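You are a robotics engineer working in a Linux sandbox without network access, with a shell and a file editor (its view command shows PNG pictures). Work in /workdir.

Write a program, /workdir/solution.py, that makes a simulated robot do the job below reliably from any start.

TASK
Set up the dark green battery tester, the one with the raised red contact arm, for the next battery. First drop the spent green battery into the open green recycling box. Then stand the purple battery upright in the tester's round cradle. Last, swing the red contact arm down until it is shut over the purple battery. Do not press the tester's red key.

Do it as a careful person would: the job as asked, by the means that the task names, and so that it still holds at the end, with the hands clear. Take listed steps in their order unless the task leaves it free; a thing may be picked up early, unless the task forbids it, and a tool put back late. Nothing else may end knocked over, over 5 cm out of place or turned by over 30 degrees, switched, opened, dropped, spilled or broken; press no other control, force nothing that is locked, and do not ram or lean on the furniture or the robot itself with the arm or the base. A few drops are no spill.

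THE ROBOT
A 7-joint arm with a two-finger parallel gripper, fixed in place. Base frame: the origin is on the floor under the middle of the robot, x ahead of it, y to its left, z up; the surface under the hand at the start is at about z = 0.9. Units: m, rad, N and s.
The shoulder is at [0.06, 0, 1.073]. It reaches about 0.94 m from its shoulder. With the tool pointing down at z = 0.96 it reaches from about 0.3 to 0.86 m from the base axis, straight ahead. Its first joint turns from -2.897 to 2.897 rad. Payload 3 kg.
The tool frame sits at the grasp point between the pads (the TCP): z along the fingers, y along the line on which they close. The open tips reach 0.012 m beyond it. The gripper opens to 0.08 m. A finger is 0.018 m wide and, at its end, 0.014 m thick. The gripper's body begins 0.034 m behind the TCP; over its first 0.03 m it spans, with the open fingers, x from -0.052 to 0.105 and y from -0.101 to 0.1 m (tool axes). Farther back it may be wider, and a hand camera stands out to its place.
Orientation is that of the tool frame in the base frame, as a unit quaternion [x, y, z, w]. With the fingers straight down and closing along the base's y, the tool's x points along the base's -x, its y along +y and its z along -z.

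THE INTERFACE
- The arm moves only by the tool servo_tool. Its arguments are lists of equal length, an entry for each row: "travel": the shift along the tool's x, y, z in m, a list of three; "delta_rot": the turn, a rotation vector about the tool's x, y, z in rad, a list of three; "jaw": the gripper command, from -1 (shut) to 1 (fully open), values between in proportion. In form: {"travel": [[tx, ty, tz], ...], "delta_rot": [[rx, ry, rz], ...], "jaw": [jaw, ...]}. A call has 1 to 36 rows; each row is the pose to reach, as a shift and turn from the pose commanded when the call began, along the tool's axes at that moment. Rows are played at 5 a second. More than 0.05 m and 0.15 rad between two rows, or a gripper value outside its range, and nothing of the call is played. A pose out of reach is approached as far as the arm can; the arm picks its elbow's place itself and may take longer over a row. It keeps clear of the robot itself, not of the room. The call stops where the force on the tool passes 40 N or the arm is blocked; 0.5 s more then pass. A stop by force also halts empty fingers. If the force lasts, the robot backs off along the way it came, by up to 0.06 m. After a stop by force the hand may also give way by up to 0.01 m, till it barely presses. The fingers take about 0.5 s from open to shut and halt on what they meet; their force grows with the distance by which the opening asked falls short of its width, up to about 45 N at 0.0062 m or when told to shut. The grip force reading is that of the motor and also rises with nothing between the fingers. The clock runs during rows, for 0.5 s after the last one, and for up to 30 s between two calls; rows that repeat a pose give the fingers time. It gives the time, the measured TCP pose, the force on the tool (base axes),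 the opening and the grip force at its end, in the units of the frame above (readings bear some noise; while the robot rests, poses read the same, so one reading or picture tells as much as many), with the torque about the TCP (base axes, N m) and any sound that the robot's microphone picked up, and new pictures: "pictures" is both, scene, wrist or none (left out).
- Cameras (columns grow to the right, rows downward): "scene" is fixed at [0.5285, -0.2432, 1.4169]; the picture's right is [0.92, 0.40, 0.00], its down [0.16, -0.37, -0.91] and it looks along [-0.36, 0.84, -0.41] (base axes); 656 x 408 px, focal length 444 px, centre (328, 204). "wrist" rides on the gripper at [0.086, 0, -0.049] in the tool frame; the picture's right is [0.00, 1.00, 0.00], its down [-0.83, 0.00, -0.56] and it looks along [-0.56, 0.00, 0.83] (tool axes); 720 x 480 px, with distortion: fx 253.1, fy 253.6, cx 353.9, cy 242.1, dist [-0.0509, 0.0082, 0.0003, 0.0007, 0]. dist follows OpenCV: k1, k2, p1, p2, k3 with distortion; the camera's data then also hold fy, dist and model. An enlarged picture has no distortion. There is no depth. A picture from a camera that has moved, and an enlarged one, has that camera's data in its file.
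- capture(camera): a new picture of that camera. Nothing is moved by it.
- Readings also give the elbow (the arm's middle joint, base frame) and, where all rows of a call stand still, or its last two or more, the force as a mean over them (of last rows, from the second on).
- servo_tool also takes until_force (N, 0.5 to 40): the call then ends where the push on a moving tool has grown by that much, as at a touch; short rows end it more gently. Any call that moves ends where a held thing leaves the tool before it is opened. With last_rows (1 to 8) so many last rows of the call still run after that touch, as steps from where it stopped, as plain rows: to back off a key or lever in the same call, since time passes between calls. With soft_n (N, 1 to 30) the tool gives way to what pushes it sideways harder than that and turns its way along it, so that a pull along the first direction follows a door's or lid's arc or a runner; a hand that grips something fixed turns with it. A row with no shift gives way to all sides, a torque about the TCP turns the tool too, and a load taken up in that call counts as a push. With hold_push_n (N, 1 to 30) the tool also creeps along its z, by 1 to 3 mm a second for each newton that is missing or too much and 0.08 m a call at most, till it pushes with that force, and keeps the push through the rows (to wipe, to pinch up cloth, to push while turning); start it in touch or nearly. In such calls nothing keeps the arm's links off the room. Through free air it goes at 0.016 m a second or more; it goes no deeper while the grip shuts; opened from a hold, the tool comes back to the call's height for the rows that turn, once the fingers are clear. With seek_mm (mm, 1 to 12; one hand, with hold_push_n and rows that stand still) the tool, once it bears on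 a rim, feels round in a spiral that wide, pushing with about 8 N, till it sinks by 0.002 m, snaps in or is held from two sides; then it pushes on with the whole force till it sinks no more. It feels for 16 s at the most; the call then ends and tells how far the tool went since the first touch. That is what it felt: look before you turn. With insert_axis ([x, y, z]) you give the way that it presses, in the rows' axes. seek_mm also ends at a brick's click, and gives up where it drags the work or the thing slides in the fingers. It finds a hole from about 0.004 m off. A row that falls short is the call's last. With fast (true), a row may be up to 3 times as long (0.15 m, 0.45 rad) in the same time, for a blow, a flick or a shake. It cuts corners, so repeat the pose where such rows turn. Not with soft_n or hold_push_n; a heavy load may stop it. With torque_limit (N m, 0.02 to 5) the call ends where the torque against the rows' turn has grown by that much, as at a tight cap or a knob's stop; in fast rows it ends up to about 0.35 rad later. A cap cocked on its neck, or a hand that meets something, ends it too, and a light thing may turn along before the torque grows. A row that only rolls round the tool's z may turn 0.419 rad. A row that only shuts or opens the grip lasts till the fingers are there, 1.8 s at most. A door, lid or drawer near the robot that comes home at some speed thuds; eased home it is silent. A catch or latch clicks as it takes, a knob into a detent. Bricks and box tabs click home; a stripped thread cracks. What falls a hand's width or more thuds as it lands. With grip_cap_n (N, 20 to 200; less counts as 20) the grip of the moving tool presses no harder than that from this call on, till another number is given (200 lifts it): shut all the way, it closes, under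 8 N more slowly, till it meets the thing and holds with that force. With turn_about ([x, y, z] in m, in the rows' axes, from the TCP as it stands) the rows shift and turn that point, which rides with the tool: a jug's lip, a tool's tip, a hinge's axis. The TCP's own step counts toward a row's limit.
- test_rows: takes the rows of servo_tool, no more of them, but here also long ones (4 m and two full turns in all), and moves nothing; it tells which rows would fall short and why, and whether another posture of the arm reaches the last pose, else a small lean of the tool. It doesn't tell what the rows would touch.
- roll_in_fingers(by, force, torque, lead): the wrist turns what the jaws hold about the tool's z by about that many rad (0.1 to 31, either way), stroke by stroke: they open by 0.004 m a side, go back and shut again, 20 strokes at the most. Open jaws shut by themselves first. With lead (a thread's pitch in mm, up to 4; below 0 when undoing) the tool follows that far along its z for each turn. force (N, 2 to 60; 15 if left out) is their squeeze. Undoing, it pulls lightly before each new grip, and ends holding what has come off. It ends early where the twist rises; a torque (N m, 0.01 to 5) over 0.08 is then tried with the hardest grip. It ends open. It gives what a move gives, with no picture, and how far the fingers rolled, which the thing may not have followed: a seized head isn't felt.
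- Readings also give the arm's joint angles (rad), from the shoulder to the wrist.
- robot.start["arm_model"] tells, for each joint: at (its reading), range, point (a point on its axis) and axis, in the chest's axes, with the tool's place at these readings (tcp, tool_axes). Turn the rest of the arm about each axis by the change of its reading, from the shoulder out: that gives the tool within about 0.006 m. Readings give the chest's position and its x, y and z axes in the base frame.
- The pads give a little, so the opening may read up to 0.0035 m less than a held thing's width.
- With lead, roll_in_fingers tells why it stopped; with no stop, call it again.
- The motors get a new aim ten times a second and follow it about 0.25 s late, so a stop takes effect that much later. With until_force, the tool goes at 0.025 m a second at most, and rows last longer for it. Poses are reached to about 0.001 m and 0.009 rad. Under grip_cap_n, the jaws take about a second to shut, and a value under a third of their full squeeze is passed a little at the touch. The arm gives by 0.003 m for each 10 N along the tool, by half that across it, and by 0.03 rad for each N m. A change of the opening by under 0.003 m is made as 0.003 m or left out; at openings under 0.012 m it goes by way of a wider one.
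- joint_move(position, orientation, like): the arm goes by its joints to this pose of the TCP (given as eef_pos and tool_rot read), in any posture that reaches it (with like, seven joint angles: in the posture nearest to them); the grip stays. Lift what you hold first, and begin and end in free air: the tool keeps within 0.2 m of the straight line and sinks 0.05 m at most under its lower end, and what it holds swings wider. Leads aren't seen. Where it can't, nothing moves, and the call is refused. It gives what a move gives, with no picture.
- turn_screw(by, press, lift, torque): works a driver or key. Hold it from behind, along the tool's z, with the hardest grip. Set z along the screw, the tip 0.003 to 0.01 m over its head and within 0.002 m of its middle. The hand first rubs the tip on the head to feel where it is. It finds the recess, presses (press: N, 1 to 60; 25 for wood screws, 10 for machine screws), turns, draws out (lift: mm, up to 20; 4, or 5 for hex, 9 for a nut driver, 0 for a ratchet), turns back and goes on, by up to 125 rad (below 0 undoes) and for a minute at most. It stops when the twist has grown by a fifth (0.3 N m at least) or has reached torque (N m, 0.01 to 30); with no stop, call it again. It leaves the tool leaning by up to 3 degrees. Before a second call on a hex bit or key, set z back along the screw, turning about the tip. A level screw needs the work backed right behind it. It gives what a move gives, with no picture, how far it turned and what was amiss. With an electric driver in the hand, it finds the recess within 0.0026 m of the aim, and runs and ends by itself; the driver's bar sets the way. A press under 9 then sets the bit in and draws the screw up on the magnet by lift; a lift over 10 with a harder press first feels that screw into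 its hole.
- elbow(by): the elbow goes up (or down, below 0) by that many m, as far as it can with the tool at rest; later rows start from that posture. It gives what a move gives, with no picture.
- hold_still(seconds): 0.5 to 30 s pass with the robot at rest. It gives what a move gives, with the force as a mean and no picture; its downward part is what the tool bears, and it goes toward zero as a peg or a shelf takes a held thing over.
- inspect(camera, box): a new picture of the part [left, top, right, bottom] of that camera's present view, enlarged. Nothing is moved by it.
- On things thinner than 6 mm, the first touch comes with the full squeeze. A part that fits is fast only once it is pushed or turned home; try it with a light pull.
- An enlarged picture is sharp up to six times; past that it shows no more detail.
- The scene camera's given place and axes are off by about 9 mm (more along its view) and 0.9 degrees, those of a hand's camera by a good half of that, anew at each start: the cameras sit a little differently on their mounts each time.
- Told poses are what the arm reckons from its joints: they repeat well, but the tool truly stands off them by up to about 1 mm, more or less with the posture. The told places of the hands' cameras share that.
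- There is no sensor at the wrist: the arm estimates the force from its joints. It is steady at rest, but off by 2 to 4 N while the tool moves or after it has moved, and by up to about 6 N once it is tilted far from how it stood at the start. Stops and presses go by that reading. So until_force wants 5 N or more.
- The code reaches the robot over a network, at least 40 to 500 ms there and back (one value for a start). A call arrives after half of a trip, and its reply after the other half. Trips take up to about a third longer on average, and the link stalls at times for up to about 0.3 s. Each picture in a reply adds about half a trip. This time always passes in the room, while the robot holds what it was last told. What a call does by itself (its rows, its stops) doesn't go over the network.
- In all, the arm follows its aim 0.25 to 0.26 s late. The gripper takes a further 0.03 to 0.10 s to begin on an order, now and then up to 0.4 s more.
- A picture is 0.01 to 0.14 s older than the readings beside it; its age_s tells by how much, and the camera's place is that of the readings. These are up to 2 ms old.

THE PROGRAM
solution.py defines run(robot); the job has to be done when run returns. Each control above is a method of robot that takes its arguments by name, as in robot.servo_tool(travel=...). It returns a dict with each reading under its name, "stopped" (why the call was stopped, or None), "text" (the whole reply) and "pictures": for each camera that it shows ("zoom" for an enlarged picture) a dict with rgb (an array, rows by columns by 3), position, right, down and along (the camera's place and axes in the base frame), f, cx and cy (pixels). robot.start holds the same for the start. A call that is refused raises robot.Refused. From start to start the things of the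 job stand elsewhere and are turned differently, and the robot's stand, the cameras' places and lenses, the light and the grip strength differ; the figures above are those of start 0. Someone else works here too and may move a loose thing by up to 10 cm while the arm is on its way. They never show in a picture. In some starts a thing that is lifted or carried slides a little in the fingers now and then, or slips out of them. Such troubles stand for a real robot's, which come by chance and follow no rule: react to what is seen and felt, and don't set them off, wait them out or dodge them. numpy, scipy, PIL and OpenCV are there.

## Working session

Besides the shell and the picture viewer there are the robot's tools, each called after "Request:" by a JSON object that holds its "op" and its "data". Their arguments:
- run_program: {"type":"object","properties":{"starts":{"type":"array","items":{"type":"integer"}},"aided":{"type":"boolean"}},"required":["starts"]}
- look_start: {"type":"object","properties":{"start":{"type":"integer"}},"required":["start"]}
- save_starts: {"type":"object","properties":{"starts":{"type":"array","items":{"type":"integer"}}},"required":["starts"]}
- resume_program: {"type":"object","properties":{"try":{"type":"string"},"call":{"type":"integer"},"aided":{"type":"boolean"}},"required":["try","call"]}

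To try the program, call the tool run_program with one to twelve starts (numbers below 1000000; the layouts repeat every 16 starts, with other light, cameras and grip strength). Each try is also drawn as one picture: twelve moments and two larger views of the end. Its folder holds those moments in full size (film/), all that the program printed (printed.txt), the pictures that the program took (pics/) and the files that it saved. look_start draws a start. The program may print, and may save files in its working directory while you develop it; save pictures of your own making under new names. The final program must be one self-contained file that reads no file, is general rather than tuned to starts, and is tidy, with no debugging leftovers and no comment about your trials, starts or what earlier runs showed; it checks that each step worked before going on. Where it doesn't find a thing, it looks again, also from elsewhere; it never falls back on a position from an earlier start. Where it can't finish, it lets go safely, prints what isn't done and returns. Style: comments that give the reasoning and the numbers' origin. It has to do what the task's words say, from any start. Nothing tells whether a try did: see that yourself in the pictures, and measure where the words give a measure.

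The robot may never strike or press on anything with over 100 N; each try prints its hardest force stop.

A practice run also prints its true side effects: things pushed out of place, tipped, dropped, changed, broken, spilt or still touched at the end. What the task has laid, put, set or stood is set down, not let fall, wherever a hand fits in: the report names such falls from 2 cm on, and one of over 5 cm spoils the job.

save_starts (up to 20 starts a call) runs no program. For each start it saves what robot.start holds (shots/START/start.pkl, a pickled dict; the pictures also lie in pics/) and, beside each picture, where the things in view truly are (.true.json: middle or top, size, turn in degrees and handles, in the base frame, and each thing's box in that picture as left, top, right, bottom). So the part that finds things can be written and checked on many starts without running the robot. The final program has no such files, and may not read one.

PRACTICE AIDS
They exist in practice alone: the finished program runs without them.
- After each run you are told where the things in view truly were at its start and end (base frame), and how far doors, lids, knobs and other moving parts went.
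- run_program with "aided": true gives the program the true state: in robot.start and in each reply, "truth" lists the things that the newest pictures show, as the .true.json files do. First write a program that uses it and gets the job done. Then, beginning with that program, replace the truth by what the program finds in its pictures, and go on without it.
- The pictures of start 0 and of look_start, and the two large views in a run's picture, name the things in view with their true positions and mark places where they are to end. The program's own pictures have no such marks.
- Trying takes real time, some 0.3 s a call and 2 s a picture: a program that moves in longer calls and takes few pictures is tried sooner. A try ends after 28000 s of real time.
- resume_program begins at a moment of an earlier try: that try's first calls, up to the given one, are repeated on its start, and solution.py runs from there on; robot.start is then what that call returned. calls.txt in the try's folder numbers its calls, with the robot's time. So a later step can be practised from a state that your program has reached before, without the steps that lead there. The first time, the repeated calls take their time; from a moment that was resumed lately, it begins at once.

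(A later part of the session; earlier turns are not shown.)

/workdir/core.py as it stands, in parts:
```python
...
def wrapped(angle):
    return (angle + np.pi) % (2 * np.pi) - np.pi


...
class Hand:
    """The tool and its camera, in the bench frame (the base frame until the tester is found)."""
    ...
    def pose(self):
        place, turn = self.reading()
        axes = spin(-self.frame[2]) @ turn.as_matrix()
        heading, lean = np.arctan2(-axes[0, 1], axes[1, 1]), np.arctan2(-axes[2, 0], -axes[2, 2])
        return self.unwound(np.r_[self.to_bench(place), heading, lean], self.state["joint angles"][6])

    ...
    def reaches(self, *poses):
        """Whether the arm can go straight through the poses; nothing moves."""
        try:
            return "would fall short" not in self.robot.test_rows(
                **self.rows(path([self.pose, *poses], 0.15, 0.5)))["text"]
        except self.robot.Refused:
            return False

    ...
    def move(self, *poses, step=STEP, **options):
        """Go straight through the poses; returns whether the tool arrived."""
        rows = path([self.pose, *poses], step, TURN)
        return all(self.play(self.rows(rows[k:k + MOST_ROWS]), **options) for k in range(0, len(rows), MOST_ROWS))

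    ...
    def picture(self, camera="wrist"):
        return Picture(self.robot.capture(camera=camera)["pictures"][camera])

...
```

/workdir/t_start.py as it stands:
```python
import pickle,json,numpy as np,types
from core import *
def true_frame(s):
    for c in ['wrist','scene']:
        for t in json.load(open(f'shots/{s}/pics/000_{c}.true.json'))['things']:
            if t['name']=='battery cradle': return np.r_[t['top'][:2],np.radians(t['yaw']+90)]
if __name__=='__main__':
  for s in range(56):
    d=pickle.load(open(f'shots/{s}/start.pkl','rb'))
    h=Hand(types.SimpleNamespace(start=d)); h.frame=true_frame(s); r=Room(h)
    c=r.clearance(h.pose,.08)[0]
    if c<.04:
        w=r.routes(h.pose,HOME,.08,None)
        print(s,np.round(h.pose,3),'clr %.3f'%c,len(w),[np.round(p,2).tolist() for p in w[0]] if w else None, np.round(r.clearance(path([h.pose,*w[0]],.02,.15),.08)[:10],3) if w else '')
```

```bash
cd /workdir; grep -n "" runs/031_start3029/log.txt | awk -F: '$1>0' | grep -n "#31[0-9]\|#32[0-9]" | head -3; L=$(grep -n "#308 " runs/031_start3029/log.txt | head -1 | cut -d: -f1); echo $L; awk '/#30[0-9] /{f=1} f{print} /#335 /{exit}' runs/031_start3029/log.txt | cut -c1-260
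```

```text
780:780:      #311 servo r1 t 445.1 [-0.2 -0.0808 0.9748 0.0047 -0.004] F [-0.4 1 -0.3] w 0.0538 g 0.1 q [-0.2 -0.4 0.4 2.8 0.2 0.8 -0]  
782:782:        #313 servo r30 t 453.2 [-0.1586 -0.0799 0.9692 3.172 0.4477] F [0.2 2.3 -0.2] w 0.0538 g 0.1 q [0.4 -0 -0.2 2.3 0 1.3 -3.1]  
785:785:        #314 PIC 61 wrist box[0.1426 -0.1099 0.965] t0; ery[-0.1993 -0.0798 0.917] t90; cr[-0 0.0005]; arm 105.0
768
      #300 servo r6 t 433 [-0.1395 -0.0598 0.9195 0.4323 -0.0063] F [2.1 -0.5 2.6] w 0.0538 g 0 q [-0.2 -0.1 0.4 2.6 0.1 0.6 -0.3]  
      #301 servo r1 t 434.2 [-0.1395 -0.0598 0.9196 0.4323 -0.0043] F [2 -0.7 2.6] w 0.0317 g 25.8 q [-0.2 -0.1 0.4 2.6 0.1 0.6 -0.3]  
    =grip True (1.3s)
    #302 servo r3 t 435.5 [-0.1394 -0.0593 0.9446 0.4323 -0.0063] F [1.5 -0.1 -0.2] w 0.0317 g 25.8 q [-0.2 -0.2 0.4 2.6 0.1 0.7 -0.3]  
  =pick True (1.3s)
  >seat
    >cradle_heading
  =seat False (0.0s)
  >let_go
    >put_down
      >travel [-0.2003 -0.08 0.9396 -0 -0.0043]
        #305 servo r4 t 438.6 [-0.2007 -0.0798 0.9393 0.0027 -0.004] F [0.7 -1 0] w 0.0317 g 26.4 q [-0.2 -0.4 0.4 2.8 0.2 0.7 0]  
      =travel True (0.9s)
      #306 servo r7 t 440.7 [-0.2003 -0.0797 0.9196 0.0047 -0.004] F [-2.9 -0.5 2.4] w 0.0317 g 25.8 q [-0.2 -0.3 0.4 2.8 0.2 0.6 0] STOP stopped in row 7: the force on the tool changed by as much as was aske 
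    >release
      #307 servo r1 t 441.8 [-0.2003 -0.0796 0.9196 -0.0033 -0.004] F [-2.9 0.7 2] w 0.0538 g 0 q [-0.2 -0.3 0.4 2.8 0.2 0.6 0]  
      #308 servo r4 t 443.4 [-0.1999 -0.0807 0.9753 0.0067 -0.002] F [-0.5 1.1 -0.1] w 0.0538 g 0.1 q [-0.2 -0.4 0.4 2.8 0.2 0.8 -0]  
  >find purple
    >sight purple
      #309 PIC 60 wrist box[0.1426 -0.1099 0.965] t0; ery[-0.1993 -0.0798 0.917] t90; cr[-0 0.0005]; arm 105.0
      =seated_score 0 (0.0s)
      =spot_battery (B([-0.199 -0.0804 0.9165] ax [1 0.03 0]), 0.9162) (0.1s)
    =sight B([-0.199 -0.0804 0.9165] ax [1 0.03 0]) (0.2s)
  =find B([-0.199 -0.0804 0.9165] ax [1 0.03 0]) (0.2s)
  >pick purple B([-0.199 -0.0804 0.9165] ax [1 0.03 0])
    >grip purple B([-0.199 -0.0804 0.9165] ax [1 0.03 0])
      >plan_grasp purple B([-0.199 -0.0804 0.9165] ax [1 0.03 0])
      =plan_grasp ([-0.183 -0.08 0.9195 3.172 0.45], 0.054) (0.1s)
      #311 servo r1 t 445.1 [-0.2 -0.0808 0.9748 0.0047 -0.004] F [-0.4 1 -0.3] w 0.0538 g 0.1 q [-0.2 -0.4 0.4 2.8 0.2 0.8 -0]  
      >travel [-0.1591 -0.0792 0.969 3.172 0.45]
        #313 servo r30 t 453.2 [-0.1586 -0.0799 0.9692 3.172 0.4477] F [0.2 2.3 -0.2] w 0.0538 g 0.1 q [0.4 -0 -0.2 2.3 0 1.3 -3.1]  
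      =travel True (1.2s)
      >sight purple
        #314 PIC 61 wrist box[0.1426 -0.1099 0.965] t0; ery[-0.1993 -0.0798 0.917] t90; cr[-0 0.0005]; arm 105.0
        =seated_score 0 (0.0s)
        =spot_battery (B([-0.1962 -0.0794 0.9165] ax [1 -0.03 0]), 0.8212) (0.1s)
      =sight B([-0.1962 -0.0794 0.9165] ax [1 -0.03 0]) (0.1s)
      #315 servo r6 t 456.7 [-0.1797 -0.0788 0.9205 3.168 0.4332] F [0.6 0.5 3] w 0.0538 g 0 q [0.4 -0 -0.2 2.5 0.1 1.1 -3.1]  
      #316 servo r1 t 458.8 [-0.1811 -0.0792 0.9209 3.167 0.4293] F [0.6 -1.3 2.4] w 0.0317 g 26 q [0.4 -0 -0.2 2.5 0.1 1.1 -3.1] STOP stopped in row 1: the force on the tool passed its limit at 40 N (the  stops so far: 1, the hardest at 40 N
    =grip True (1.4s)
    #317 servo r3 t 461.9 [-0.1824 -0.0797 0.9462 3.165 0.4152] F [-0.5 0.4 -1.8] w 0.0317 g 26 q [0.4 -0.1 -0.2 2.5 0 1.2 -3]  stops so far: 1, the hardest at 40 N
  =pick True (1.4s)
  >seat
    >cradle_heading
  =seat False (0.0s)
  >let_go
    >put_down
      >travel [-0.2 -0.0844 0.9651 -1.571 -1.141]
        #320 servo r36 t 471.9 [-0.1968 -0.083 0.9694 -0.4384 -0.7687] F [0.6 0.2 -1.1] w 0.0317 g 26.2 q [-0.2 0 0.2 2.3 0.3 1.5 0.3]  stops so far: 1, the hardest at 40 N
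        #321 servo r12 t 474.2 [-0.1994 -0.0838 0.9698 -1.246 -1.033] F [1.1 1.3 1.1] w 0 g 19.6 q [-0.3 -0 0.1 2.5 0.8 1.5 0.5] STOP stopped in row 8: the held thing left the tool; the commanded pose is  stops so far: 1, the hardest at 40 N
      =travel False (1.4s)
    #322 servo r2 t 475.3 [-0.1994 -0.0837 0.9899 -1.245 -1.03] F [0.1 0.4 0.8] w 0 g 19.5 q [-0.3 -0.1 0.1 2.5 0.8 1.5 0.6]  stops so far: 1, the hardest at 40 N
    >release
      #323 servo r1 t 476.7 [-0.1993 -0.0837 0.9899 -1.246 -1.03] F [0.3 0.3 1] w 0.0538 g 0 q [-0.3 -0.1 0.1 2.5 0.8 1.5 0.6]  stops so far: 1, the hardest at 40 N
      #324 servo r4 t 478.2 [-0.1846 -0.1287 1.018 -1.245 -1.03] F [1.6 0.3 1] w 0.0538 g 0 q [-0.4 -0.1 -0 2.4 0.7 1.6 0.6]  stops so far: 1, the hardest at 40 N
  >find purple
    >sight purple
      #325 PIC 62 wrist box[0.1426 -0.1099 0.965] t0; ery[-0.1914 -0.0998 0.93] t0; cr[-0 0.0005]; arm 105.0
      =spot_box (None, 0) (0.0s)
      =seated_score 0 (0.0s)
      =spot_battery (None, 0) (0.0s)
    >travel [-0.1681 -0.1774 1.089 -1.245 -1.03]
      #327 servo r3 t 480.9 [-0.1681 -0.178 1.09 -1.248 -1.027] F [1 1 1.8] w 0.0538 g 0.1 q [-0.4 -0.1 -0.1 2.2 0.7 1.8 0.7]  stops so far: 1, the hardest at 40 N
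    =travel True (0.8s)
    >sight purple
      #328 PIC 63 wrist box[0.1426 -0.1099 0.965] t0; ery[-0.1914 -0.0998 0.93] t0; cr[-0 0.0005]; arm 105.0
      =spot_box ([0.1474 -0.1077 1.1], 0.5666) (0.2s)
      =seated_score 0 (0.0s)
      =spot_battery (B([-0.1922 -0.096 0.93] ax [-0 -0 -1]), 0.6796) (0.1s)
    =sight B([-0.1922 -0.096 0.93] ax [-0 -0 -1]) (0.3s)
  =find B([-0.1922 -0.096 0.93] ax [-0 -0 -1]) (1.2s)
  >pick purple B([-0.1922 -0.096 0.93] ax [-0 -0 -1])
    >grip purple B([-0.1922 -0.096 0.93] ax [-0 -0 -1])
      >plan_grasp purple B([-0.1922 -0.096 0.93] ax [-0 -0 -1])
      =plan_grasp ([-0.1922 -0.096 0.94 0 -1], 0.054) (0.5s)
      #330 servo r1 t 483.3 [-0.1681 -0.1777 1.089 -1.246 -1.03] F [0.8 0.4 1.5] w 0.0538 g 0.1 q [-0.4 -0.1 -0.1 2.2 0.7 1.8 0.7]  stops so far: 1, the hardest at 40 N
      >travel [-0.1459 -0.096 0.9697 0 -1]
        #332 servo r15 t 488.2 [-0.146 -0.0959 0.9694 0.0037 -1.003] F [-0.2 1.4 0.6] w 0.0538 g 0 q [-0.1 0.4 0.2 1.9 0 1.9 0.1]  stops so far: 1, the hardest at 40 N
      =travel True (1.0s)
      >sight purple
        #333 PIC 64 wrist box[0.1426 -0.1099 0.965] t0; ery[-0.1914 -0.0998 0.93] t0; cr[-0 0.0005]; arm 105.0
        =spot_box (None, 0) (0.0s)
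        =seated_score 0 (0.0s)
        =spot_battery (None, 0) (0.0s)
    =grip False (1.5s)
  =pick False (1.5s)
  >let_go
  >find purple
    >sight purple
      #334 PIC 65 wrist box[0.1426 -0.1099 0.965] t0; ery[-0.1914 -0.0998 0.93] t0; cr[-0 0.0005]; arm 105.0
      =spot_box (None, 0) (0.0s)
      =seated_score 0 (0.0s)
      =spot_battery (None, 0) (0.0s)
    >travel [-0.0954 -0.0957 1.042 0.0037 -1.003]
      #336 servo r3 t 491.6 [-0.0958 -0.0951 1.042 0.0037 -0.9988] F [0.4 0.9 -0.3] w 0.0538 g 0.1 q [-0.1 0.4 0.2 1.6 0 2.1 0.1]  stops so far: 1, the hardest at 40 N
    =travel True (0.9s)
    >sight purple
      #337 PIC 66 wrist box[0.1426 -0.1099 0.965] t0; ery[-0.1914 -0.0998 0.93] t0; cr[-0 0.0005]; arm 105.0
      =spot_box ([-0.4226 0.3414 0.4561], 0.2644) (0.2s)
      =seated_score 0 (0.0s)
      =spot_battery (B([-0.1919 -0.0998 0.93] ax [0 0 1]), 0.6289) (0.1s)
    =sight B([-0.1919 -0.0998 0.93] ax [0 0 1]) (0.3s)
  =find B([-0.1919 -0.0998 0.93] ax [0 0 1]) (1.3s)
  >pick purple B([-0.1919 -0.0998 0.93] ax [0 0 1])
    >grip purple B([-0.1919 -0.0998 0.93] ax [0 0 1])
      >plan_grasp purple B([-0.1919 -0.0998 0.93] ax [0 0 1])
      =plan_grasp ([-0.1919 -0.0998 0.94 -1.309 0.4], 0.054) (0.5s)
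      #339 servo r1 t 493.9 [-0.0959 -0.0952 1.042 0.001 -1.002] F [0.8 0.6 0] w 0.0538 g 0.1 q [-0.1 0.4 0.2 1.6 0 2.1 0.1]  stops so far: 1, the hardest at 40 N
      >travel [-0.1974 -0.0792 0.9907 -1.309 0.4]
        #341 servo r18 t 499.5 [-0.1972 -0.0795 0.9911 -1.31 0.4026] F [-0.1 -1.5 1] w 0.0538 g 0.1 q [-0.3 -0.5 0.7 2.8 -0.1 0.8 1.6]  stops so far: 1, the hardest at 40 N
      =travel True (1.1s)
      >sight purple
        #342 PIC 67 wrist box[0.1426 -0.1099 0.965] t0; ery[-0.1914 -0.0998 0.93] t0; cr[-0 0.0005]; arm 105.0
        =seated_score 0 (0.0s)
        =spot_battery (B([-0.1922 -0.0982 0.93] ax [0 0 1]), 0.9423) (0.1s)
      =sight B([-0.1922 -0.0982 0.93] ax [0 0 1]) (0.2s)
      #343 servo r6 t 502.9 [-0.1926 -0.098 0.94 -1.308 0.3994] F [-0.8 -0.2 1.1] w 0.0538 g 0.1 q [-0.5 -0.4 0.8 2.8 -0.2 0.6 1.7]  stops so far: 1, the hardest at 40 N
      #344 servo r1 t 504 [-0.1926 -0.0979 0.9402 -1.308 0.3994] F [-0.7 0 1.1] w 0.0331 g 25.8 q [-0.5 -0.4 0.8 2.8 -0.2 0.6 1.7]  stops so far: 1, the hardest at 40 N
    =grip True (1.8s)
    #345 servo r3 t 505.4 [-0.1922 -0.0983 0.9648 -1.308 0.3994] F [-1.3 1.1 -1.3] w 0.0331 g 26.1 q [-0.4 -0.5 0.7 2.8 -0.2 0.7 1.7]  stops so far: 1, the hardest at 40 N
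  =pick True (1.8s)
  >seat
    >cradle_heading
    =cradle_heading 0 (0.0s)
    >travel [-0.1153 -0 0.9702 0 0.3994]
      #348 servo r12 t 509.9 [-0.1151 0.0001 0.9695 -0.0037 0.3968] F [1.2 -0.5 -0.4] w 0.0331 g 25.6 q [-0.1 -0.2 0.4 2.7 -0.2 0.2 0.5]  stops so far: 1, the hardest at 40 N
    =travel True (0.9s)
    >gauge_held
      #349 PIC 68 wrist box[0.1426 -0.1099 0.965] t0; ery[-0.1141 -0.0001 0.959] t0; cr[-0 0.0005]; arm 105.0
      =refine_purple (B([-0.1137 -0.0006 0.9592] ax [0.009 -0.001 1]), 0.9282) (0.1s)
    >cradle_heading
    =cradle_heading 0 (0.0s)
    >travel [-0.0015 -0 1.019 0 0.4058]
      #352 servo r7 t 513.7 [-0.0009 0.0004 1.019 0.0038 0.4026] F [-0.1 -0.3 0.1] w 0.0331 g 25.7 q [-0.1 0 0.3 2.3 -0.2 0.4 0.4]  stops so far: 1, the hardest at 40 N
    =travel True (0.7s)
    >gauge_held
      #353 PIC 69 wrist box[0.1426 -0.1099 0.965] t0; ery[-0 0.0005 1.009] t0; cr[-0 0.0005]; arm 105.0
      =refine_purple (B([0.0004 -0.0004 1.009] ax [0.006 0.003 1]), 0.9277) (0.1s)
    >lower_into_cradle 0
      #354 servo r2 t 515.6 [-0.0012 -0.0001 1.003 0.0034 0.4109] F [0.8 -0.3 1.8] w 0.0331 g 25.8 q [-0.1 0 0.3 2.4 -0.3 0.4 0.5]  stops so far: 1, the hardest at 40 N
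      >gauge_held
        #355 PIC 70 wrist box[0.1426 -0.1099 0.965] t0; ery[-0 0.0005 0.993] t1; cr[-0 0.0005]; arm 105.0
        =refine_purple (B([0.0003 -0.0004 0.9928] ax [-0.001 -0.002 1]), 0.9284) (0.1s)
      #356 servo r9 t 519 [-0.0017 0.0002 0.9753 0.0034 0.4109] F [1.6 0.3 3.9] w 0.0331 g 25.8 q [-0.1 0.1 0.3 2.4 -0.4 0.3 0.6] STOP stopped in row 9: the force on the tool changed by as much as was aske stops so far: 1, the hardest at 40 N
      #357 PIC 71 wrist box[0.1426 -0.1099 0.965] t0; ery[-0 0.0005 0.965] t0; cr[-0 0.0005]; arm 105.0
      =seated_score 0.898 (0.0s)
    =lower_into_cradle True (0.3s)
    >release
      #358 servo r1 t 520.4 [-0.0017 0.0002 0.9753 0.0054 0.4089] F [1.5 -0 3.1] w 0.054 g 0 q [-0.1 0.1 0.3 2.4 -0.4 0.3 0.6]  stops so far: 1, the hardest at 40 N
      #359 servo r4 t 522 [-0.0231 0.0009 1.025 0.0054 0.4089] F [0.8 1.3 1.9] w 0.054 g 0.1 q [-0 -0.1 0.3 2.4 -0.2 0.4 0.4]  stops so far: 1, the hardest at 40 N
  =seat True (2.3s)
>withdraw
  >let_go
  >travel [-0.15 -0.08 1.22 0 0]
    #361 servo r8 t 525.2 [-0.1507 -0.0786 1.22 -0.0033 0.006] F [-0.3 2.5 0.8] w 0.054 g 0 q [-0 -0.5 0.1 2.2 0.1 1.4 0.1]  stops so far: 1, the hardest at 40 N
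  =travel True (0.7s)
```

```bash
cd /workdir; cat runs/031_start3034/log.txt | cut -c1-260 | head -70; cat runs/031_start3034/printed.txt; ls runs/031_start3034
```

```text
>find_tester
  >glimpse_tester
    =spot_tester ([0.1774 0.6242 1.495], 0.8134) (0.0s)
    =spot_tester ([0.1506 0.6148 1.566], 0.9221) (0.0s)
  =glimpse_tester [0.1506 0.6148 1.566] (0.1s)
  >edge_away
    #1 servo r6 t 1.8 [-0.0771 0.34 1.29 -1.566 -0] F [-1.4 0.8 -0.2] w 0.08 g 0.1 q [1.7 0.2 0.4 1.3 -0.1 1.7 2]  
  >travel [-0.15 -0.08 1.22 0 0]
    #2 test row 2, 3, 4, 5, 6, 7, 8 (row 2: the arm would meet the robot's body; short by 0.134 m and 0.0 rad; ano
    #3 test row 2, 5 (row 2: the arm would meet the robot's body; short by 0.056 m and 0.349 rad; another posture 
    #4 test row 2, 3, 4, 5, 6, 7, 8, 9 (row 2: the arm would meet the robot's body; short by 0.092 m and 0.0 rad; 
    #5 test row 2 (row 2: the arm would meet the robot's body; short by 0.059 m and 0.209 rad; another posture of 
    #6 test row 3 (row 3: the arm would meet the robot's body; short by 0.086 m and 0.384 rad; another posture of 
    #7 test row 2, 3 (row 2: the arm would meet the robot's body; short by 0.055 m and 0.0 rad; another posture of
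    #8 test row 2, 3, 4, 5, 6, 7, 8 (row 2: the arm would meet the robot's body; short by 0.114 m and 0.0 rad; ano
    #9 test row 2, 3, 4, 5, 6, 7, 8, 9 (row 2: the arm would meet the robot's body; short by 0.056 m and 0.384 rad
  =travel False (0.7s)
  >travel [-0.18 0 1.12 -0.9 0.2]
    #10 test row 2, 3, 4, 5, 6, 7 (row 2: the arm would meet the robot's body; short by 0.134 m and 0.0 rad; anothe
    #11 test row 2, 3, 4, 5, 6, 7, 8 (row 2: the arm would meet the robot's body; short by 0.092 m and 0.0 rad; ano
    #12 test row 2, 3, 4, 5, 6 (row 2: the arm would meet the robot's body; short by 0.107 m and 0.209 rad; another
    #13 test row 2, 3 (row 2: the arm would meet the robot's body; short by 0.055 m and 0.0 rad; another posture of
    #14 test row 2 (row 2: the arm would meet the robot's body; short by 0.093 m and 0.192 rad; another posture of 
    #15 test row 2, 3, 4, 5, 6, 7, 8 (row 2: the arm would meet the robot's body; short by 0.114 m and 0.0 rad; ano
    #16 test row 2, 3, 4, 5, 6, 7, 8 (row 2: the arm would meet the robot's body; short by 0.114 m and 0.332 rad; a
  =travel False (0.6s)
  >travel [-0.2 -0.33 1.12 1.2 0.2]
    #17 test row 2, 3, 4, 5, 6, 7, 8, 9, 10 (row 2: the arm would meet the robot's body; short by 0.134 m and 0.0 r
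    #18 test row 2, 3, 4, 5, 6, 7, 8, 9, 10 (row 2: the arm would meet the robot's body; short by 0.118 m and 0.0 r
    #19 test row 2, 3, 4, 5, 6, 7, 8, 9, 10, 11 (row 2: the arm would meet the robot's body; short by 0.092 m and 0
    #20 test row 2, 3, 10 (row 2: the arm would meet the robot's body; short by 0.055 m and 0.0 rad; another postur
    #21 test row 2, 7 (row 2: the arm would meet the robot's body; short by 0.074 m and 0.297 rad; another posture 
    #22 test row 3, 10 (row 3: the arm would meet the robot's body; short by 0.055 m and 0.436 rad; another posture
    #23 test row 2, 3, 4, 5, 6, 7, 8, 9, 10, 11 (row 2: the arm would meet the robot's body; short by 0.114 m and 0
    #24 test row 2, 3, 4, 5, 6, 7, 8, 9, 10, 11, 12, 13, 14 (row 2: the arm would meet the robot's body; short by 0
  =travel False (1.0s)
  >travel [-0.2 -0.15 1.17 0 0]
    #25 test row 2, 3, 4, 5, 6, 7, 8 (row 2: the arm would meet the robot's body; short by 0.134 m and 0.0 rad; ano
    #26 test row 2, 5, 6 (row 2: the arm would meet the robot's body; short by 0.056 m and 0.349 rad; another postu
    #27 test row 2, 3, 4, 5, 6, 7, 8 (row 2: the arm would meet the robot's body; short by 0.118 m and 0.0 rad; ano
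    #28 test row 2, 3, 4, 5, 6, 7, 8, 9 (row 2: the arm would meet the robot's body; short by 0.092 m and 0.0 rad; 
    #29 test row 2 (row 2: the arm would meet the robot's body; short by 0.113 m and 0.349 rad; another posture of 
    #30 test row 2, 3 (row 2: the arm would meet the robot's body; short by 0.055 m and 0.0 rad; another posture of
    #31 test row 3 (row 3: the arm would meet the robot's body; short by 0.086 m and 0.384 rad; another posture of 
    #32 test row 2, 3, 4, 5, 6, 7, 8, 9 (row 2: the arm would meet the robot's body; short by 0.114 m and 0.0 rad; 
    #33 test row 2, 3, 4, 5, 6, 7, 8, 9, 10, 11 (row 2: the arm would meet the robot's body; short by 0.056 m and 0
  =travel False (0.8s)
  >travel [-0.18 0.02 1.15 0.7 0.2]
    #34 test row 2, 3, 4, 5, 6, 7, 8, 9 (row 2: the arm would meet the robot's body; short by 0.134 m and 0.0 rad; 
    #35 test row 2, 3, 4, 5, 6, 7, 8, 9, 10 (row 2: the arm would meet the robot's body; short by 0.092 m and 0.0 r
    #36 test row 2, 5 (row 2: the arm would meet the robot's body; short by 0.043 m and 0.401 rad; another posture 
    #37 test row 2, 5 (row 2: the arm would meet the robot's body; short by 0.049 m and 0.401 rad; another posture 
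    #38 test row 2 (row 2: the arm would meet the robot's body; short by 0.057 m and 0.384 rad; another posture of 
    #39 test row 2 (row 2: the arm would meet the robot's body; short by 0.034 m and 0.244 rad; another posture of 
    #40 test row 2, 3, 4, 5, 6, 7, 8, 9, 10 (row 2: the arm would meet the robot's body; short by 0.114 m and 0.0 r
    #41 test row 2, 3, 4, 5, 6, 7, 8, 9, 10, 11 (row 2: the arm would meet the robot's body; short by 0.044 m and 0
    #42 test row 2, 3 (row 2: the arm would meet the robot's body; short by 0.055 m and 0.0 rad; another posture of
  =travel False (0.7s)
  >travel [0.08 -0.24 1.1 1.3 0]
    #43 test row 2, 3, 4, 5, 6, 7, 8, 9, 10 (row 2: the arm would meet the robot's body; short by 0.065 m and 0.0 r
    #44 test row 2, 3, 4, 5, 6, 7 (row 2: the arm would meet the robot's body; short by 0.092 m and 0.0 rad; anothe
  =travel False (5.4s)
  >travel [0.06 0.06 1.12 -0.7 0]
    #45 test row 1, 2, 3, 4 (row 1: the arm would meet the robot's body; short by 0.065 m and 0.314 rad; another po
  =travel False (2.6s)
>withdraw
  >let_go
  >travel [-0.15 -0.08 1.22 0 0]
    #46 test row 2, 3, 4, 5, 6, 7, 8 (row 2: the arm would meet the robot's body; short by 0.134 m and 0.0 rad; ano
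    #47 test row 2, 5 (row 2: the arm would meet the robot's body; short by 0.056 m and 0.349 rad; another posture 
Stopped: the arm finds no clear way to the tester.
Not done: find the tester; drop the green battery into the box; stand the purple battery in the cradle; shut the contact arm.
calls.txt
film
film.png
log.pkl
log.txt
pics
printed.txt
solution.py
```

Request:
{"op": "save_starts", "data": {"starts": [3034,3018]}}

```text
shots/3034: start.pkl, pics/000_scene.true.json, pics/000_wrist.true.json
shots/3018: start.pkl, pics/000_scene.true.json, pics/000_wrist.true.json
```

Request:
{"op": "look_start", "data": {"start": 3034}}

```text
clock: 0.0
eef_pos: [-0.1296, 0.5389, 1.2895]
tool_rot: [0.0, 1.0, 0.0, 0.0]
wrist_force: [0.0, 0.0, 0.0]
ft_torque: [0.0, 0.0, 0.0]
width: 0.08
grip_force: 0.0
joint angles: [1.588, 0.086, 0.344, 1.405, -0.03, 1.656, 1.929]
elbow: [0.0301, 0.1038, 1.3811]
chest position: [-0.0002, 0.0002, 1.073]
chest axes: [[1.0, 0.0, 0.0], [0.0, 1.0, 0.0], [0.0, 0.0, 1.0]]
pictures: runs/033_start3034/pics/000_scene.png, runs/033_start3034/pics/000_wrist.png
```

```bash
cd /workdir; cat t_s.py; cat fk.py; cat t_route.py | head -50; ls shots | tr '\n' ' '
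```

```text
from t_route import *
import os
for s in sorted(int(x) for x in os.listdir('shots') if x.isdigit()):
    h,r=mk(s); p=h.pose
    g=r.clearance(p,.08)[0]
    if g<.05 or s%16==10: print(s,s%16,np.round(p,3),'gap %.3f'%g,'sh',np.round(h.shoulder,2),'strain %.2f'%r.strain(p[None])[0],np.round(h.state['joint angles'],2),np.round(h.state['eef_pos'],2))
import pickle,numpy as np
from scipy.spatial.transform import Rotation as Ro
M=pickle.load(open('shots/154/start.pkl','rb'))['arm_model']
def fk(q):
    P=np.array(M['point']+[M['tcp']],float); A=np.array(M['axis']+list(M['tool_axes']),float)
    for k in range(7):
        R=Ro.from_rotvec(A[k]/np.linalg.norm(A[k])*(q[k]-M['at'][k])); P[k+1:]=R.apply(P[k+1:]-P[k])+P[k]; A[k+1:]=R.apply(A[k+1:])
    return P+[0,0,1.073],A
if __name__=='__main__':
    for a,b in (([-1.068,-0.182,2.251,1.763,0.148,1.265,-1.117],[1.208,0.117,0.044,1.766,-0.003,1.253,-1.016]),):
        for t in np.linspace(0,1,9):
            P,A=fk(np.array(a)*(1-t)+t*np.array(b)); print(np.round(P[-1],3),np.round(P[3],3))
import pickle,types,time
from core import *
from t_start import true_frame
def mk(s):
    d=pickle.load(open(f'shots/{s}/start.pkl','rb'))
    h=Hand(types.SimpleNamespace(start=d)); h.frame=true_frame(s); return h,Room(h)
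def show(r,a,b,op,load):
    t=time.time(); w=r.routes(np.array(a),np.array(b),op,load); t=time.time()-t
    print('%.1fs'%t,len(w),'ends',np.round(r.clearance([a,b],op,load),3))
    if w:
        P=path([np.array(a),*w[0]],.02,.15); print(np.round(w[0],2).tolist()); print(np.round(1000*r.clearance(P,op,load)).astype(int).tolist())
if __name__=='__main__':
    h,r=mk(0); r.box=np.array([.146,.005,1.6])
    ax=tool_axes(np.array([0,0,0,0,.4])); load=Battery(-.03*UP@ax,UP@ax)
    show(r,[0,0,1.02,0,.4],[0.1478,0.0022,1.104,-0.2618,0.25],.033,load)
    h,r=mk(8); r.box=np.array([.1444,.0246,1.698])
    show(r,[0.1708,0.0567,1.075,0.0028,0.2032],[-0.1999,-0.1821,0.9907,0,0.4],.062,None)
    h,r=mk(42); 
    start=h.pose; shifts = 0.06 * unit(grid([0, -1, 1], [0, -1, 1], [0], [0], [0]))
    gaps = [r.clearance(start + part * shifts, FULLY_OPEN) for part in (0.25, 0.5, 0.75, 1.0)]
    k=np.argmax(np.minimum(gaps, BERTH).sum(0)); print(shifts[k],np.round(np.array(gaps)[:,k],3))
    show(r,start+shifts[k],HOME,.08,None)
    h,r=mk(1); r.box=np.array([.155,-.155,1.57])
    show(r,[0,0,1.02,0,.4],[0.155,-.155,1.104,0,0.25],.033,load)
    show(r,HOME,SURVEY[1],.08,None)
0 1 10 106 11 12 122 13 138 14 15 154 16 17 170 18 186 19 2 20 202 21 218 22 23 234 24 25 250 26 266 27 28 282 29 298 3 30 3018 3034 31 314 32 33 330 34 346 35 36 362 37 38 39 4 40 41 42 43 44 45 46 47 48 49 5 50 51 52 53 54 55 58 6 7 74 8 9 90 
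```

View /workdir/runs/033_start3034/pics/000_scene.png

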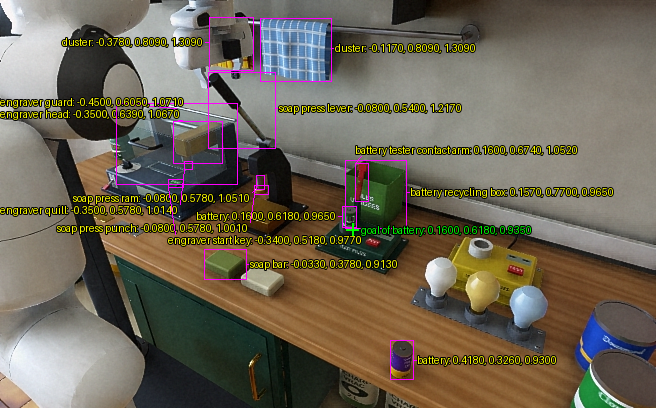

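```bash
cd /workdir; python3 t_s.py; python3 - <<'E'
import pickle
d=pickle.load(open('shots/3034/start.pkl','rb'))
print(d.keys()); print(d['arm_model']); print(d['text'][:1500])
E
sed -n 1,20p runs/031_start3034/calls.txt | cut -c1-400
```

```text
1 1 [-0.071 -0.126  1.28  -0.785 -0.   ] gap 0.050 sh [-0.53 -0.23  1.07] strain 0.00 [ 0.96 -0.27  0.04  1.83  0.01  1.58  1.  ] [0.31 0.4  1.28]
4 4 [-0.056 -0.09   1.296 -0.787 -0.   ] gap 0.023 sh [-0.53 -0.23  1.07] strain 0.00 [ 1.03 -0.18  0.04  1.7   0.01  1.63  1.08] [0.29 0.43 1.3 ]
7 7 [-0.237  0.135  1.28  -0.785 -0.   ] gap 0.019 sh [-0.53 -0.23  1.07] strain 0.00 [ 0.74 -0.4   0.75  1.82  0.27  1.62  1.46] [0.   0.46 1.28]
8 8 [-0.105 -0.222  1.336 -0.787  0.002] gap 0.047 sh [-0.53 -0.23  1.07] strain 0.00 [ 0.73 -0.35  0.06  1.76  0.02  1.74  0.79] [0.35 0.31 1.34]
10 10 [-0.226 -0.025  1.254 -1.571 -0.   ] gap 0.942 sh [-0.62  0.1   1.07] strain 0.00 [ 1.24 -0.45  0.02  2.06  0.01  1.53  1.26] [0.18 0.39 1.25]
11 11 [-0.08   0.035  1.347 -0.785 -0.   ] gap 0.024 sh [-0.53 -0.18  1.07] strain 0.00 [ 1.22 -0.11  0.02  1.47  0.    1.78  1.24] [0.22 0.47 1.35]
13 13 [-0.22   0.148  1.248 -0.785 -0.   ] gap 0.007 sh [-0.53 -0.23  1.07] strain 0.00 [ 0.81 -0.31  0.73  1.86  0.21  1.52  1.51] [0.01 0.49 1.25]
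14 14 [-0.111 -0.138  1.35  -0.785 -0.   ] gap 0.043 sh [-0.53 -0.28  1.07] strain 0.00 [ 1.05 -0.28  0.05  1.66  0.02  1.77  1.11] [0.25 0.4  1.35]
16 0 [-0.053 -0.006  1.308 -0.785 -0.   ] gap 0.036 sh [-0.53 -0.23  1.07] strain 0.00 [ 1.21 -0.06  0.02  1.53  0.    1.67  1.23] [0.23 0.49 1.31]
18 2 [-0.209  0.119  1.277 -0.785 -0.   ] gap 0.013 sh [-0.53 -0.23  1.07] strain 0.00 [ 0.84 -0.33  0.64  1.81  0.19  1.6   1.46] [0.03 0.47 1.28]
20 4 [-0.226  0.198  1.313 -0.785 -0.   ] gap 0.019 sh [-0.53 -0.23  1.07] strain 0.00 [ 1.49 -0.06  0.25  1.51  0.01  1.69  1.74] [-0.03  0.52  1.31]
25 9 [-0.094  0.122  1.262 -0.783 -0.   ] gap 0.009 sh [-0.53 -0.18  1.07] strain 0.00 [ 1.38 -0.09  0.02  1.68  0.    1.55  1.4 ] [0.15 0.52 1.26]
26 10 [-0.33  -0.192  1.32  -1.573 -0.   ] gap 0.942 sh [-0.62  0.1   1.07] strain 0.00 [ 0.67 -0.41  0.08  1.85  0.03  1.7   0.75] [0.35 0.29 1.32]
41 9 [-0.031 -0.048  1.295 -0.787 -0.   ] gap 0.012 sh [-0.53 -0.18  1.07] strain 0.00 [ 1.04 -0.11  0.01  1.62  0.    1.63  1.05] [0.32 0.44 1.29]
42 10 [-0.072  0.282  1.221 -1.571 -0.   ] gap -0.009 sh [-0.62  0.1   1.07] strain 0.00 [1.89 0.05 0.   1.62 0.   1.47 1.89] [-0.12  0.55  1.22]
43 11 [-0.057 -0.181  1.246 -0.785 -0.   ] gap 0.040 sh [-0.53 -0.18  1.07] strain 0.00 [ 0.76 -0.28  0.02  1.92  0.    1.5   0.78] [0.39 0.33 1.25]
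45 13 [-0.021 -0.182  1.266 -0.785 -0.   ] gap 0.004 sh [-0.53 -0.23  1.07] strain 0.00 [ 0.87 -0.15  0.01  1.74  0.    1.55  0.88] [0.38 0.39 1.27]
46 14 [-0.058 -0.326  1.317 -0.785 -0.   ] gap 0.041 sh [-0.53 -0.28  1.07] strain 0.00 [ 0.64 -0.23  0.04  1.69  0.01  1.68  0.68] [0.42 0.3  1.32]
49 1 [-0.02  -0.174  1.301 -0.785  0.002] gap 0.003 sh [-0.53 -0.23  1.07] strain 0.00 [ 0.89 -0.12  0.01  1.62  0.    1.65  0.9 ] [0.38 0.4  1.3 ]
58 10 [-0.106  0.105  1.293 -1.575 -0.   ] gap 0.033 sh [-0.62  0.1   1.07] strain 0.00 [ 1.19 -0.13  0.35  1.63  0.04  1.63  1.55] [0.06 0.51 1.29]
74 10 [-0.234  0.122  1.271 -1.575  0.   ] gap 0.048 sh [-0.62  0.1   1.07] strain 0.00 [ 1.14 -0.56  0.34  2.07  0.18  1.61  1.44] [0.04 0.38 1.27]
90 10 [-0.366 -0.255  1.327 -1.571 -0.   ] gap 0.942 sh [-0.62  0.1   1.07] strain 0.00 [ 0.54 -0.32  0.06  1.75  0.02  1.71  0.6 ] [0.41 0.25 1.33]
106 10 [-0.084  0.15   1.26  -1.571 -0.   ] gap 0.007 sh [-0.62  0.1   1.07] strain 0.00 [ 1.26 -0.07  0.38  1.66  0.03  1.55  1.65] [0.01 0.53 1.26]
122 10 [-0.238  0.206  1.22  -1.573 -0.002] gap -0.010 sh [-0.62  0.1   1.07] strain 0.00 [ 1.37 -0.56  0.36  2.2   0.19  1.48  1.66] [-0.05  0.38  1.22]
138 10 [-0.163 -0.158  1.283 -1.571 -0.   ] gap 0.131 sh [-0.62  0.1   1.07] strain 0.00 [ 1.03 -0.09  0.02  1.63  0.    1.6   1.05] [0.32 0.45 1.28]
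154 10 [-0.18   0.314  1.316  4.71  -0.   ] gap 0.041 sh [-0.62  0.1   1.07] strain 0.00 [ 0.69  0.87  2.13  1.56 -0.78  2.   -3.64] [-0.15  0.44  1.32]
170 10 [-0.234  0.004  1.319 -1.571 -0.   ] gap 0.942 sh [-0.62  0.1   1.07] strain 0.00 [ 1.23 -0.45  0.07  1.88  0.03  1.7   1.29] [0.16 0.38 1.32]
186 10 [-0.261 -0.19   1.305 -1.573 -0.   ] gap 0.942 sh [-0.62  0.1   1.07] strain 0.00 [ 0.84 -0.27  0.04  1.76  0.01  1.65  0.88] [0.35 0.36 1.31]
202 10 [-0.193 -0.141  1.288 -1.571 -0.   ] gap 0.942 sh [-0.62  0.1   1.07] strain 0.00 [ 1.04 -0.2   0.01  1.73  0.    1.61  1.05] [0.3  0.42 1.29]
218 10 [-0.254 -0.169  1.306 -1.569 -0.   ] gap 0.942 sh [-0.62  0.1   1.07] strain 0.00 [ 0.86 -0.29  0.06  1.78  0.02  1.66  0.92] [0.33 0.36 1.31]
234 10 [-1.860e-01  1.000e-03  1.335e+00 -1.571e+00 -0.000e+00] gap 0.125 sh [-0.62  0.1   1.07] strain 0.00 [ 1.27 -0.29  0.06  1.7   0.02  1.73  1.33] [0.16 0.43 1.33]
250 10 [-0.102 -0.043  1.243 -1.571 -0.   ] gap 0.085 sh [-0.62  0.1   1.07] strain 0.00 [ 1.27 -0.07  0.03  1.71  0.    1.5   1.3 ] [0.2  0.52 1.24]
266 10 [-0.23   0.022  1.319 -1.571 -0.   ] gap 0.125 sh [-0.62  0.1   1.07] strain 0.00 [ 1.28 -0.45  0.07  1.89  0.03  1.7   1.34] [0.14 0.39 1.32]
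282 10 [-0.133  0.152  1.318 -1.571 -0.   ] gap 0.032 sh [-0.62  0.1   1.07] strain 0.00 [ 1.34 -0.18  0.29  1.62  0.05  1.69  1.64] [0.01 0.49 1.32]
298 10 [-0.326 -0.259  1.267 -1.571 -0.002] gap 0.942 sh [-0.62  0.1   1.07] strain 0.00 [ 0.63 -0.29  0.04  1.88  0.01  1.55  0.67] [0.42 0.29 1.27]
314 10 [-0.202  0.119  1.314 -1.573 -0.002] gap 0.052 sh [-0.62  0.1   1.07] strain 0.00 [ 1.21 -0.41  0.3   1.85  0.12  1.69  1.5 ] [0.04 0.42 1.31]
330 10 [-0.275 -0.103  1.344 -1.571  0.002] gap 0.942 sh [-0.62  0.1   1.07] strain 0.00 [ 0.94 -0.41  0.07  1.79  0.03  1.76  1.  ] [0.26 0.34 1.34]
346 10 [-0.089  0.084  1.279 -1.571 -0.   ] gap 0.046 sh [-0.62  0.1   1.07] strain 0.00 [ 1.32 -0.07  0.21  1.62  0.02  1.6   1.53] [0.08 0.53 1.28]
362 10 [-0.228  0.288  1.293  4.71  -0.   ] gap 0.009 sh [-0.62  0.1   1.07] strain 0.00 [ 0.95  1.37  2.46  1.74 -1.08  2.36 -3.28] [-0.13  0.39  1.29]
3018 10 [-0.242  0.331  1.221 -1.571 -0.   ] gap 0.022 sh [-0.62  0.1   1.07] strain 0.00 [ 0.94 -0.68  0.86  2.05  0.49  1.58  1.68] [-0.17  0.38  1.22]
3034 10 [-0.079  0.29   1.29  -1.571 -0.   ] gap 0.009 sh [-0.62  0.1   1.07] strain 0.00 [ 1.59  0.09  0.34  1.4  -0.03  1.66  1.93] [-0.13  0.54  1.29]
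dict_keys(['stopped', 'text', 'clock', 'eef_pos', 'tool_rot', 'wrist_force', 'ft_torque', 'width', 'grip_force', 'joint angles', 'elbow', 'chest position', 'chest axes', 'pictures', 'arm_model'])
{'at': [1.5879, 0.085, 0.34348, 1.40482, -0.02897, 1.65649, 1.92789], 'range': [[-2.86234, 2.86234], [-1.72788, 1.72788], [-2.86234, 2.86234], [0.10472, 3.03687], [-2.86234, 2.86234], [-0.57596, 3.12414], [-3.64774, 2.07694]], 'point': [[0.06, 0.0, 0.0], [0.06, 0.0, 0.0], [0.0595, 0.0268, 0.3149], [0.0304, 0.1037, 0.3083], [-0.0986, 0.4563, 0.4234], [-0.0986, 0.4563, 0.4234], [-0.1294, 0.5388, 0.3164]], 'axis': [[0.0, 0.0, 1.0], [-0.9999, -0.0172, 0.0], [-0.0015, 0.0848, 0.9964], [-0.9357, -0.3518, 0.0286], [-0.3483, 0.9334, 0.0859], [-0.9369, -0.3496, -0.0002], [0.0001, 0.0003, -1.0]], 'slides': [False, False, False, False, False, False, False], 'tcp': [-0.1294, 0.5389, 0.2164], 'tool_axes': [[-1.0, -0.0001, -0.0001], [-0.0001, 1.0, 0.0003], [0.0001, 0.0003, -1.0]]}
clock: 0.0
eef_pos: [-0.1296, 0.5389, 1.2895]
tool_rot: [0.0, 1.0, 0.0, 0.0]
wrist_force: [0.0, 0.0, 0.0]
ft_torque: [0.0, 0.0, 0.0]
width: 0.08
grip_force: 0.0
joint angles: [1.588, 0.086, 0.344, 1.405, -0.03, 1.656, 1.929]
elbow: [0.0301, 0.1038, 1.3811]
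chest position: [-0.0002, 0.0002, 1.073]
chest axes: [[1.0, 0.0, 0.0], [0.0, 1.0, 0.0], [0.0, 0.0, 1.0]]
1 1.8 s servo_tool
2 2.6 s test_rows
3 2.6 s test_rows
4 2.7 s test_rows
5 2.7 s test_rows
6 2.8 s test_rows
7 2.8 s test_rows
8 2.9 s test_rows
9 2.9 s test_rows
10 3.6 s test_rows
11 3.7 s test_rows
12 3.7 s test_rows
13 3.8 s test_rows
14 3.8 s test_rows
15 3.9 s test_rows
16 3.9 s test_rows
17 4.9 s test_rows
18 5.0 s test_rows
19 5.0 s test_rows
20 5.1 s test_rows
```

```bash
cd /workdir; ls runs/031_start3034/film runs/031_start3034/pics; ls v | head -80; ls runs | grep -i "3018\|_start42\|start154\|start362"
```

```text
runs/031_start3034/film:
00_0s.png
01_0s.png
02_5s.png
03_5s.png
04_5s.png
05_5s.png
06_13s.png
07_13s.png
08_13s.png
09_13s.png
10_17s.png
11_17s.png

runs/031_start3034/pics:
000_scene.json
000_scene.png
000_wrist.json
000_wrist.png
a.png
m0.png
m1.png
m2.png
m3.png
013_start42
016_start154
016_start42
017_start154
018_start154
019_start154
023_start3018
024_start3018
026_start154
026_start3018
026_start362
026_start42
027_start3018
028_start3018
029_start3018
```

View /workdir/runs/031_start3034/film.png

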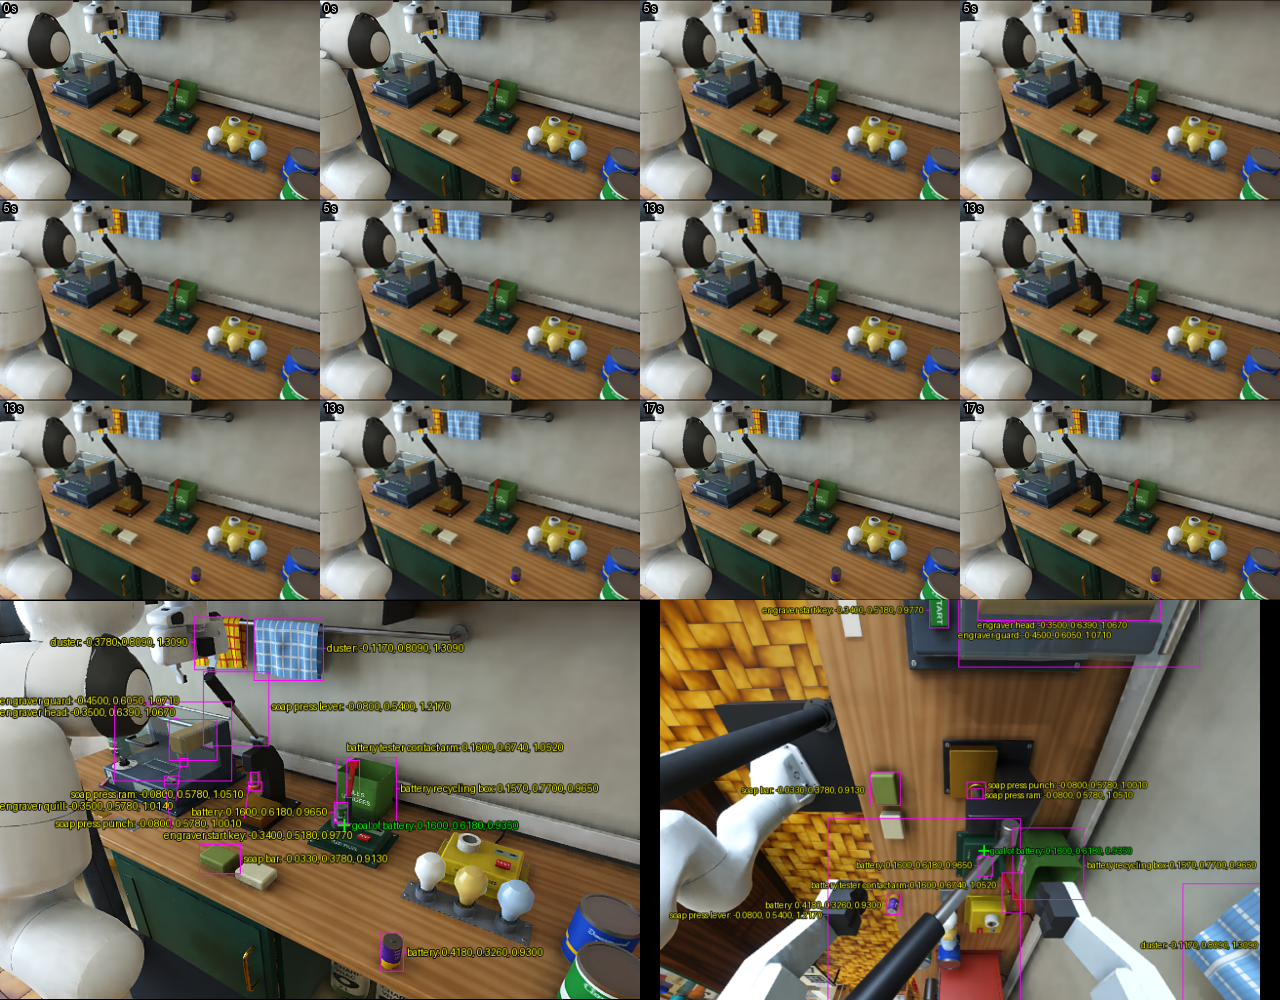

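```bash
cd /workdir; cp core.py solution.py; cat >> solution.py <<'E'

def run(robot):
    import pickle
    h = Hand(robot)
    out = []
    p0 = h.pose
    print(p0)
    h.move(np.r_[0.40, 0.22, 1.28, p0[3], 0])
    for x, y, z, lean in ((0.40, 0.22, 1.28, 0.9), (0.40, 0.22, 1.32, 1.4), (0.45, 0.0, 1.32, 1.2)):
        head = np.arctan2(0.185 - y, -0.16 - x)
        g = np.r_[x, y, z, h.pose[3] + wrapped(head - h.pose[3]), lean]
        if g[3] < 0: g[3] += 2 * np.pi
        print(g, h.reaches(g))
        print(h.move(g), h.state['joint angles'])
        out.append(h.picture().data)
    pickle.dump(out, open('mast.pkl', 'wb'))
E
```

```text
(no output)
```

Request:
{"op": "run_program", "data": {"starts": [26], "aided": true}}

```text
start 26: the program ran to its end; ended at 13 s after 10 calls; force stops 0; side effects: none; picture: runs/034_start26/film.png
truly, at the start (base frame, m): battery middle [0.16, 0.618, 0.965], turned -90.0 degrees; battery recycling box middle [0.157, 0.77, 0.965], turned -2.0 degrees; battery middle [0.418, 0.326, 0.93], turned 58.0 degrees; battery cradle top [0.16, 0.618, 0.935], turned 0.0 degrees; battery tester contact arm middle [0.16, 0.674, 1.052], turned to 105.0 degrees (shut 0.0, open 105.0); light bulb middle [0.42, 0.518, 0.956], turned -90.0 degrees; light bulb middle [0.5, 0.518, 0.956], turned -90.0 degrees
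truly, at the end (base frame, m): battery middle [0.16, 0.618, 0.965], turned -90.0 degrees; battery recycling box middle [0.157, 0.77, 0.965], turned -2.0 degrees; battery middle [0.418, 0.326, 0.93], turned 58.0 degrees; battery cradle top [0.16, 0.618, 0.935], turned 0.0 degrees; battery tester contact arm middle [0.16, 0.674, 1.052], turned to 105.0 degrees (shut 0.0, open 105.0)
truly, parts that move: battery tester contact arm turns from 0 (shut) to 105 (open) degrees: 105 at the start, 105 to 105 on the way, 105 at the end
[ 3.51600000e-01  2.87600000e-01  1.31960000e+00 -2.00000133e-03
 -2.00000000e-06]
[0.4        0.22       1.28       3.20401146 0.9       ] True
True [2.295, -0.496, -1.555, 1.503, 0.183, 2.304, -2.208]
[0.4        0.22       1.32       3.20401146 1.4       ] True
True [2.515, -0.66, -1.784, 1.41, 0.628, 2.501, -1.813]
[0.45       0.         1.32       2.84713061 1.2       ] True
True [2.039, -0.634, -1.747, 1.293, 0.379, 2.632, -2.021]
```

```bash
cd /workdir; python3 - <<'E'
import pickle,numpy as np,cv2
D=pickle.load(open('runs/034_start26/mast.pkl','rb'))
im=np.vstack([np.hstack([D[0]['rgb'],D[1]['rgb']]),np.hstack([D[2]['rgb'],0*D[2]['rgb']])])
cv2.imwrite('v/a.png',im[...,::-1])
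E
```

```text
(no output)
```

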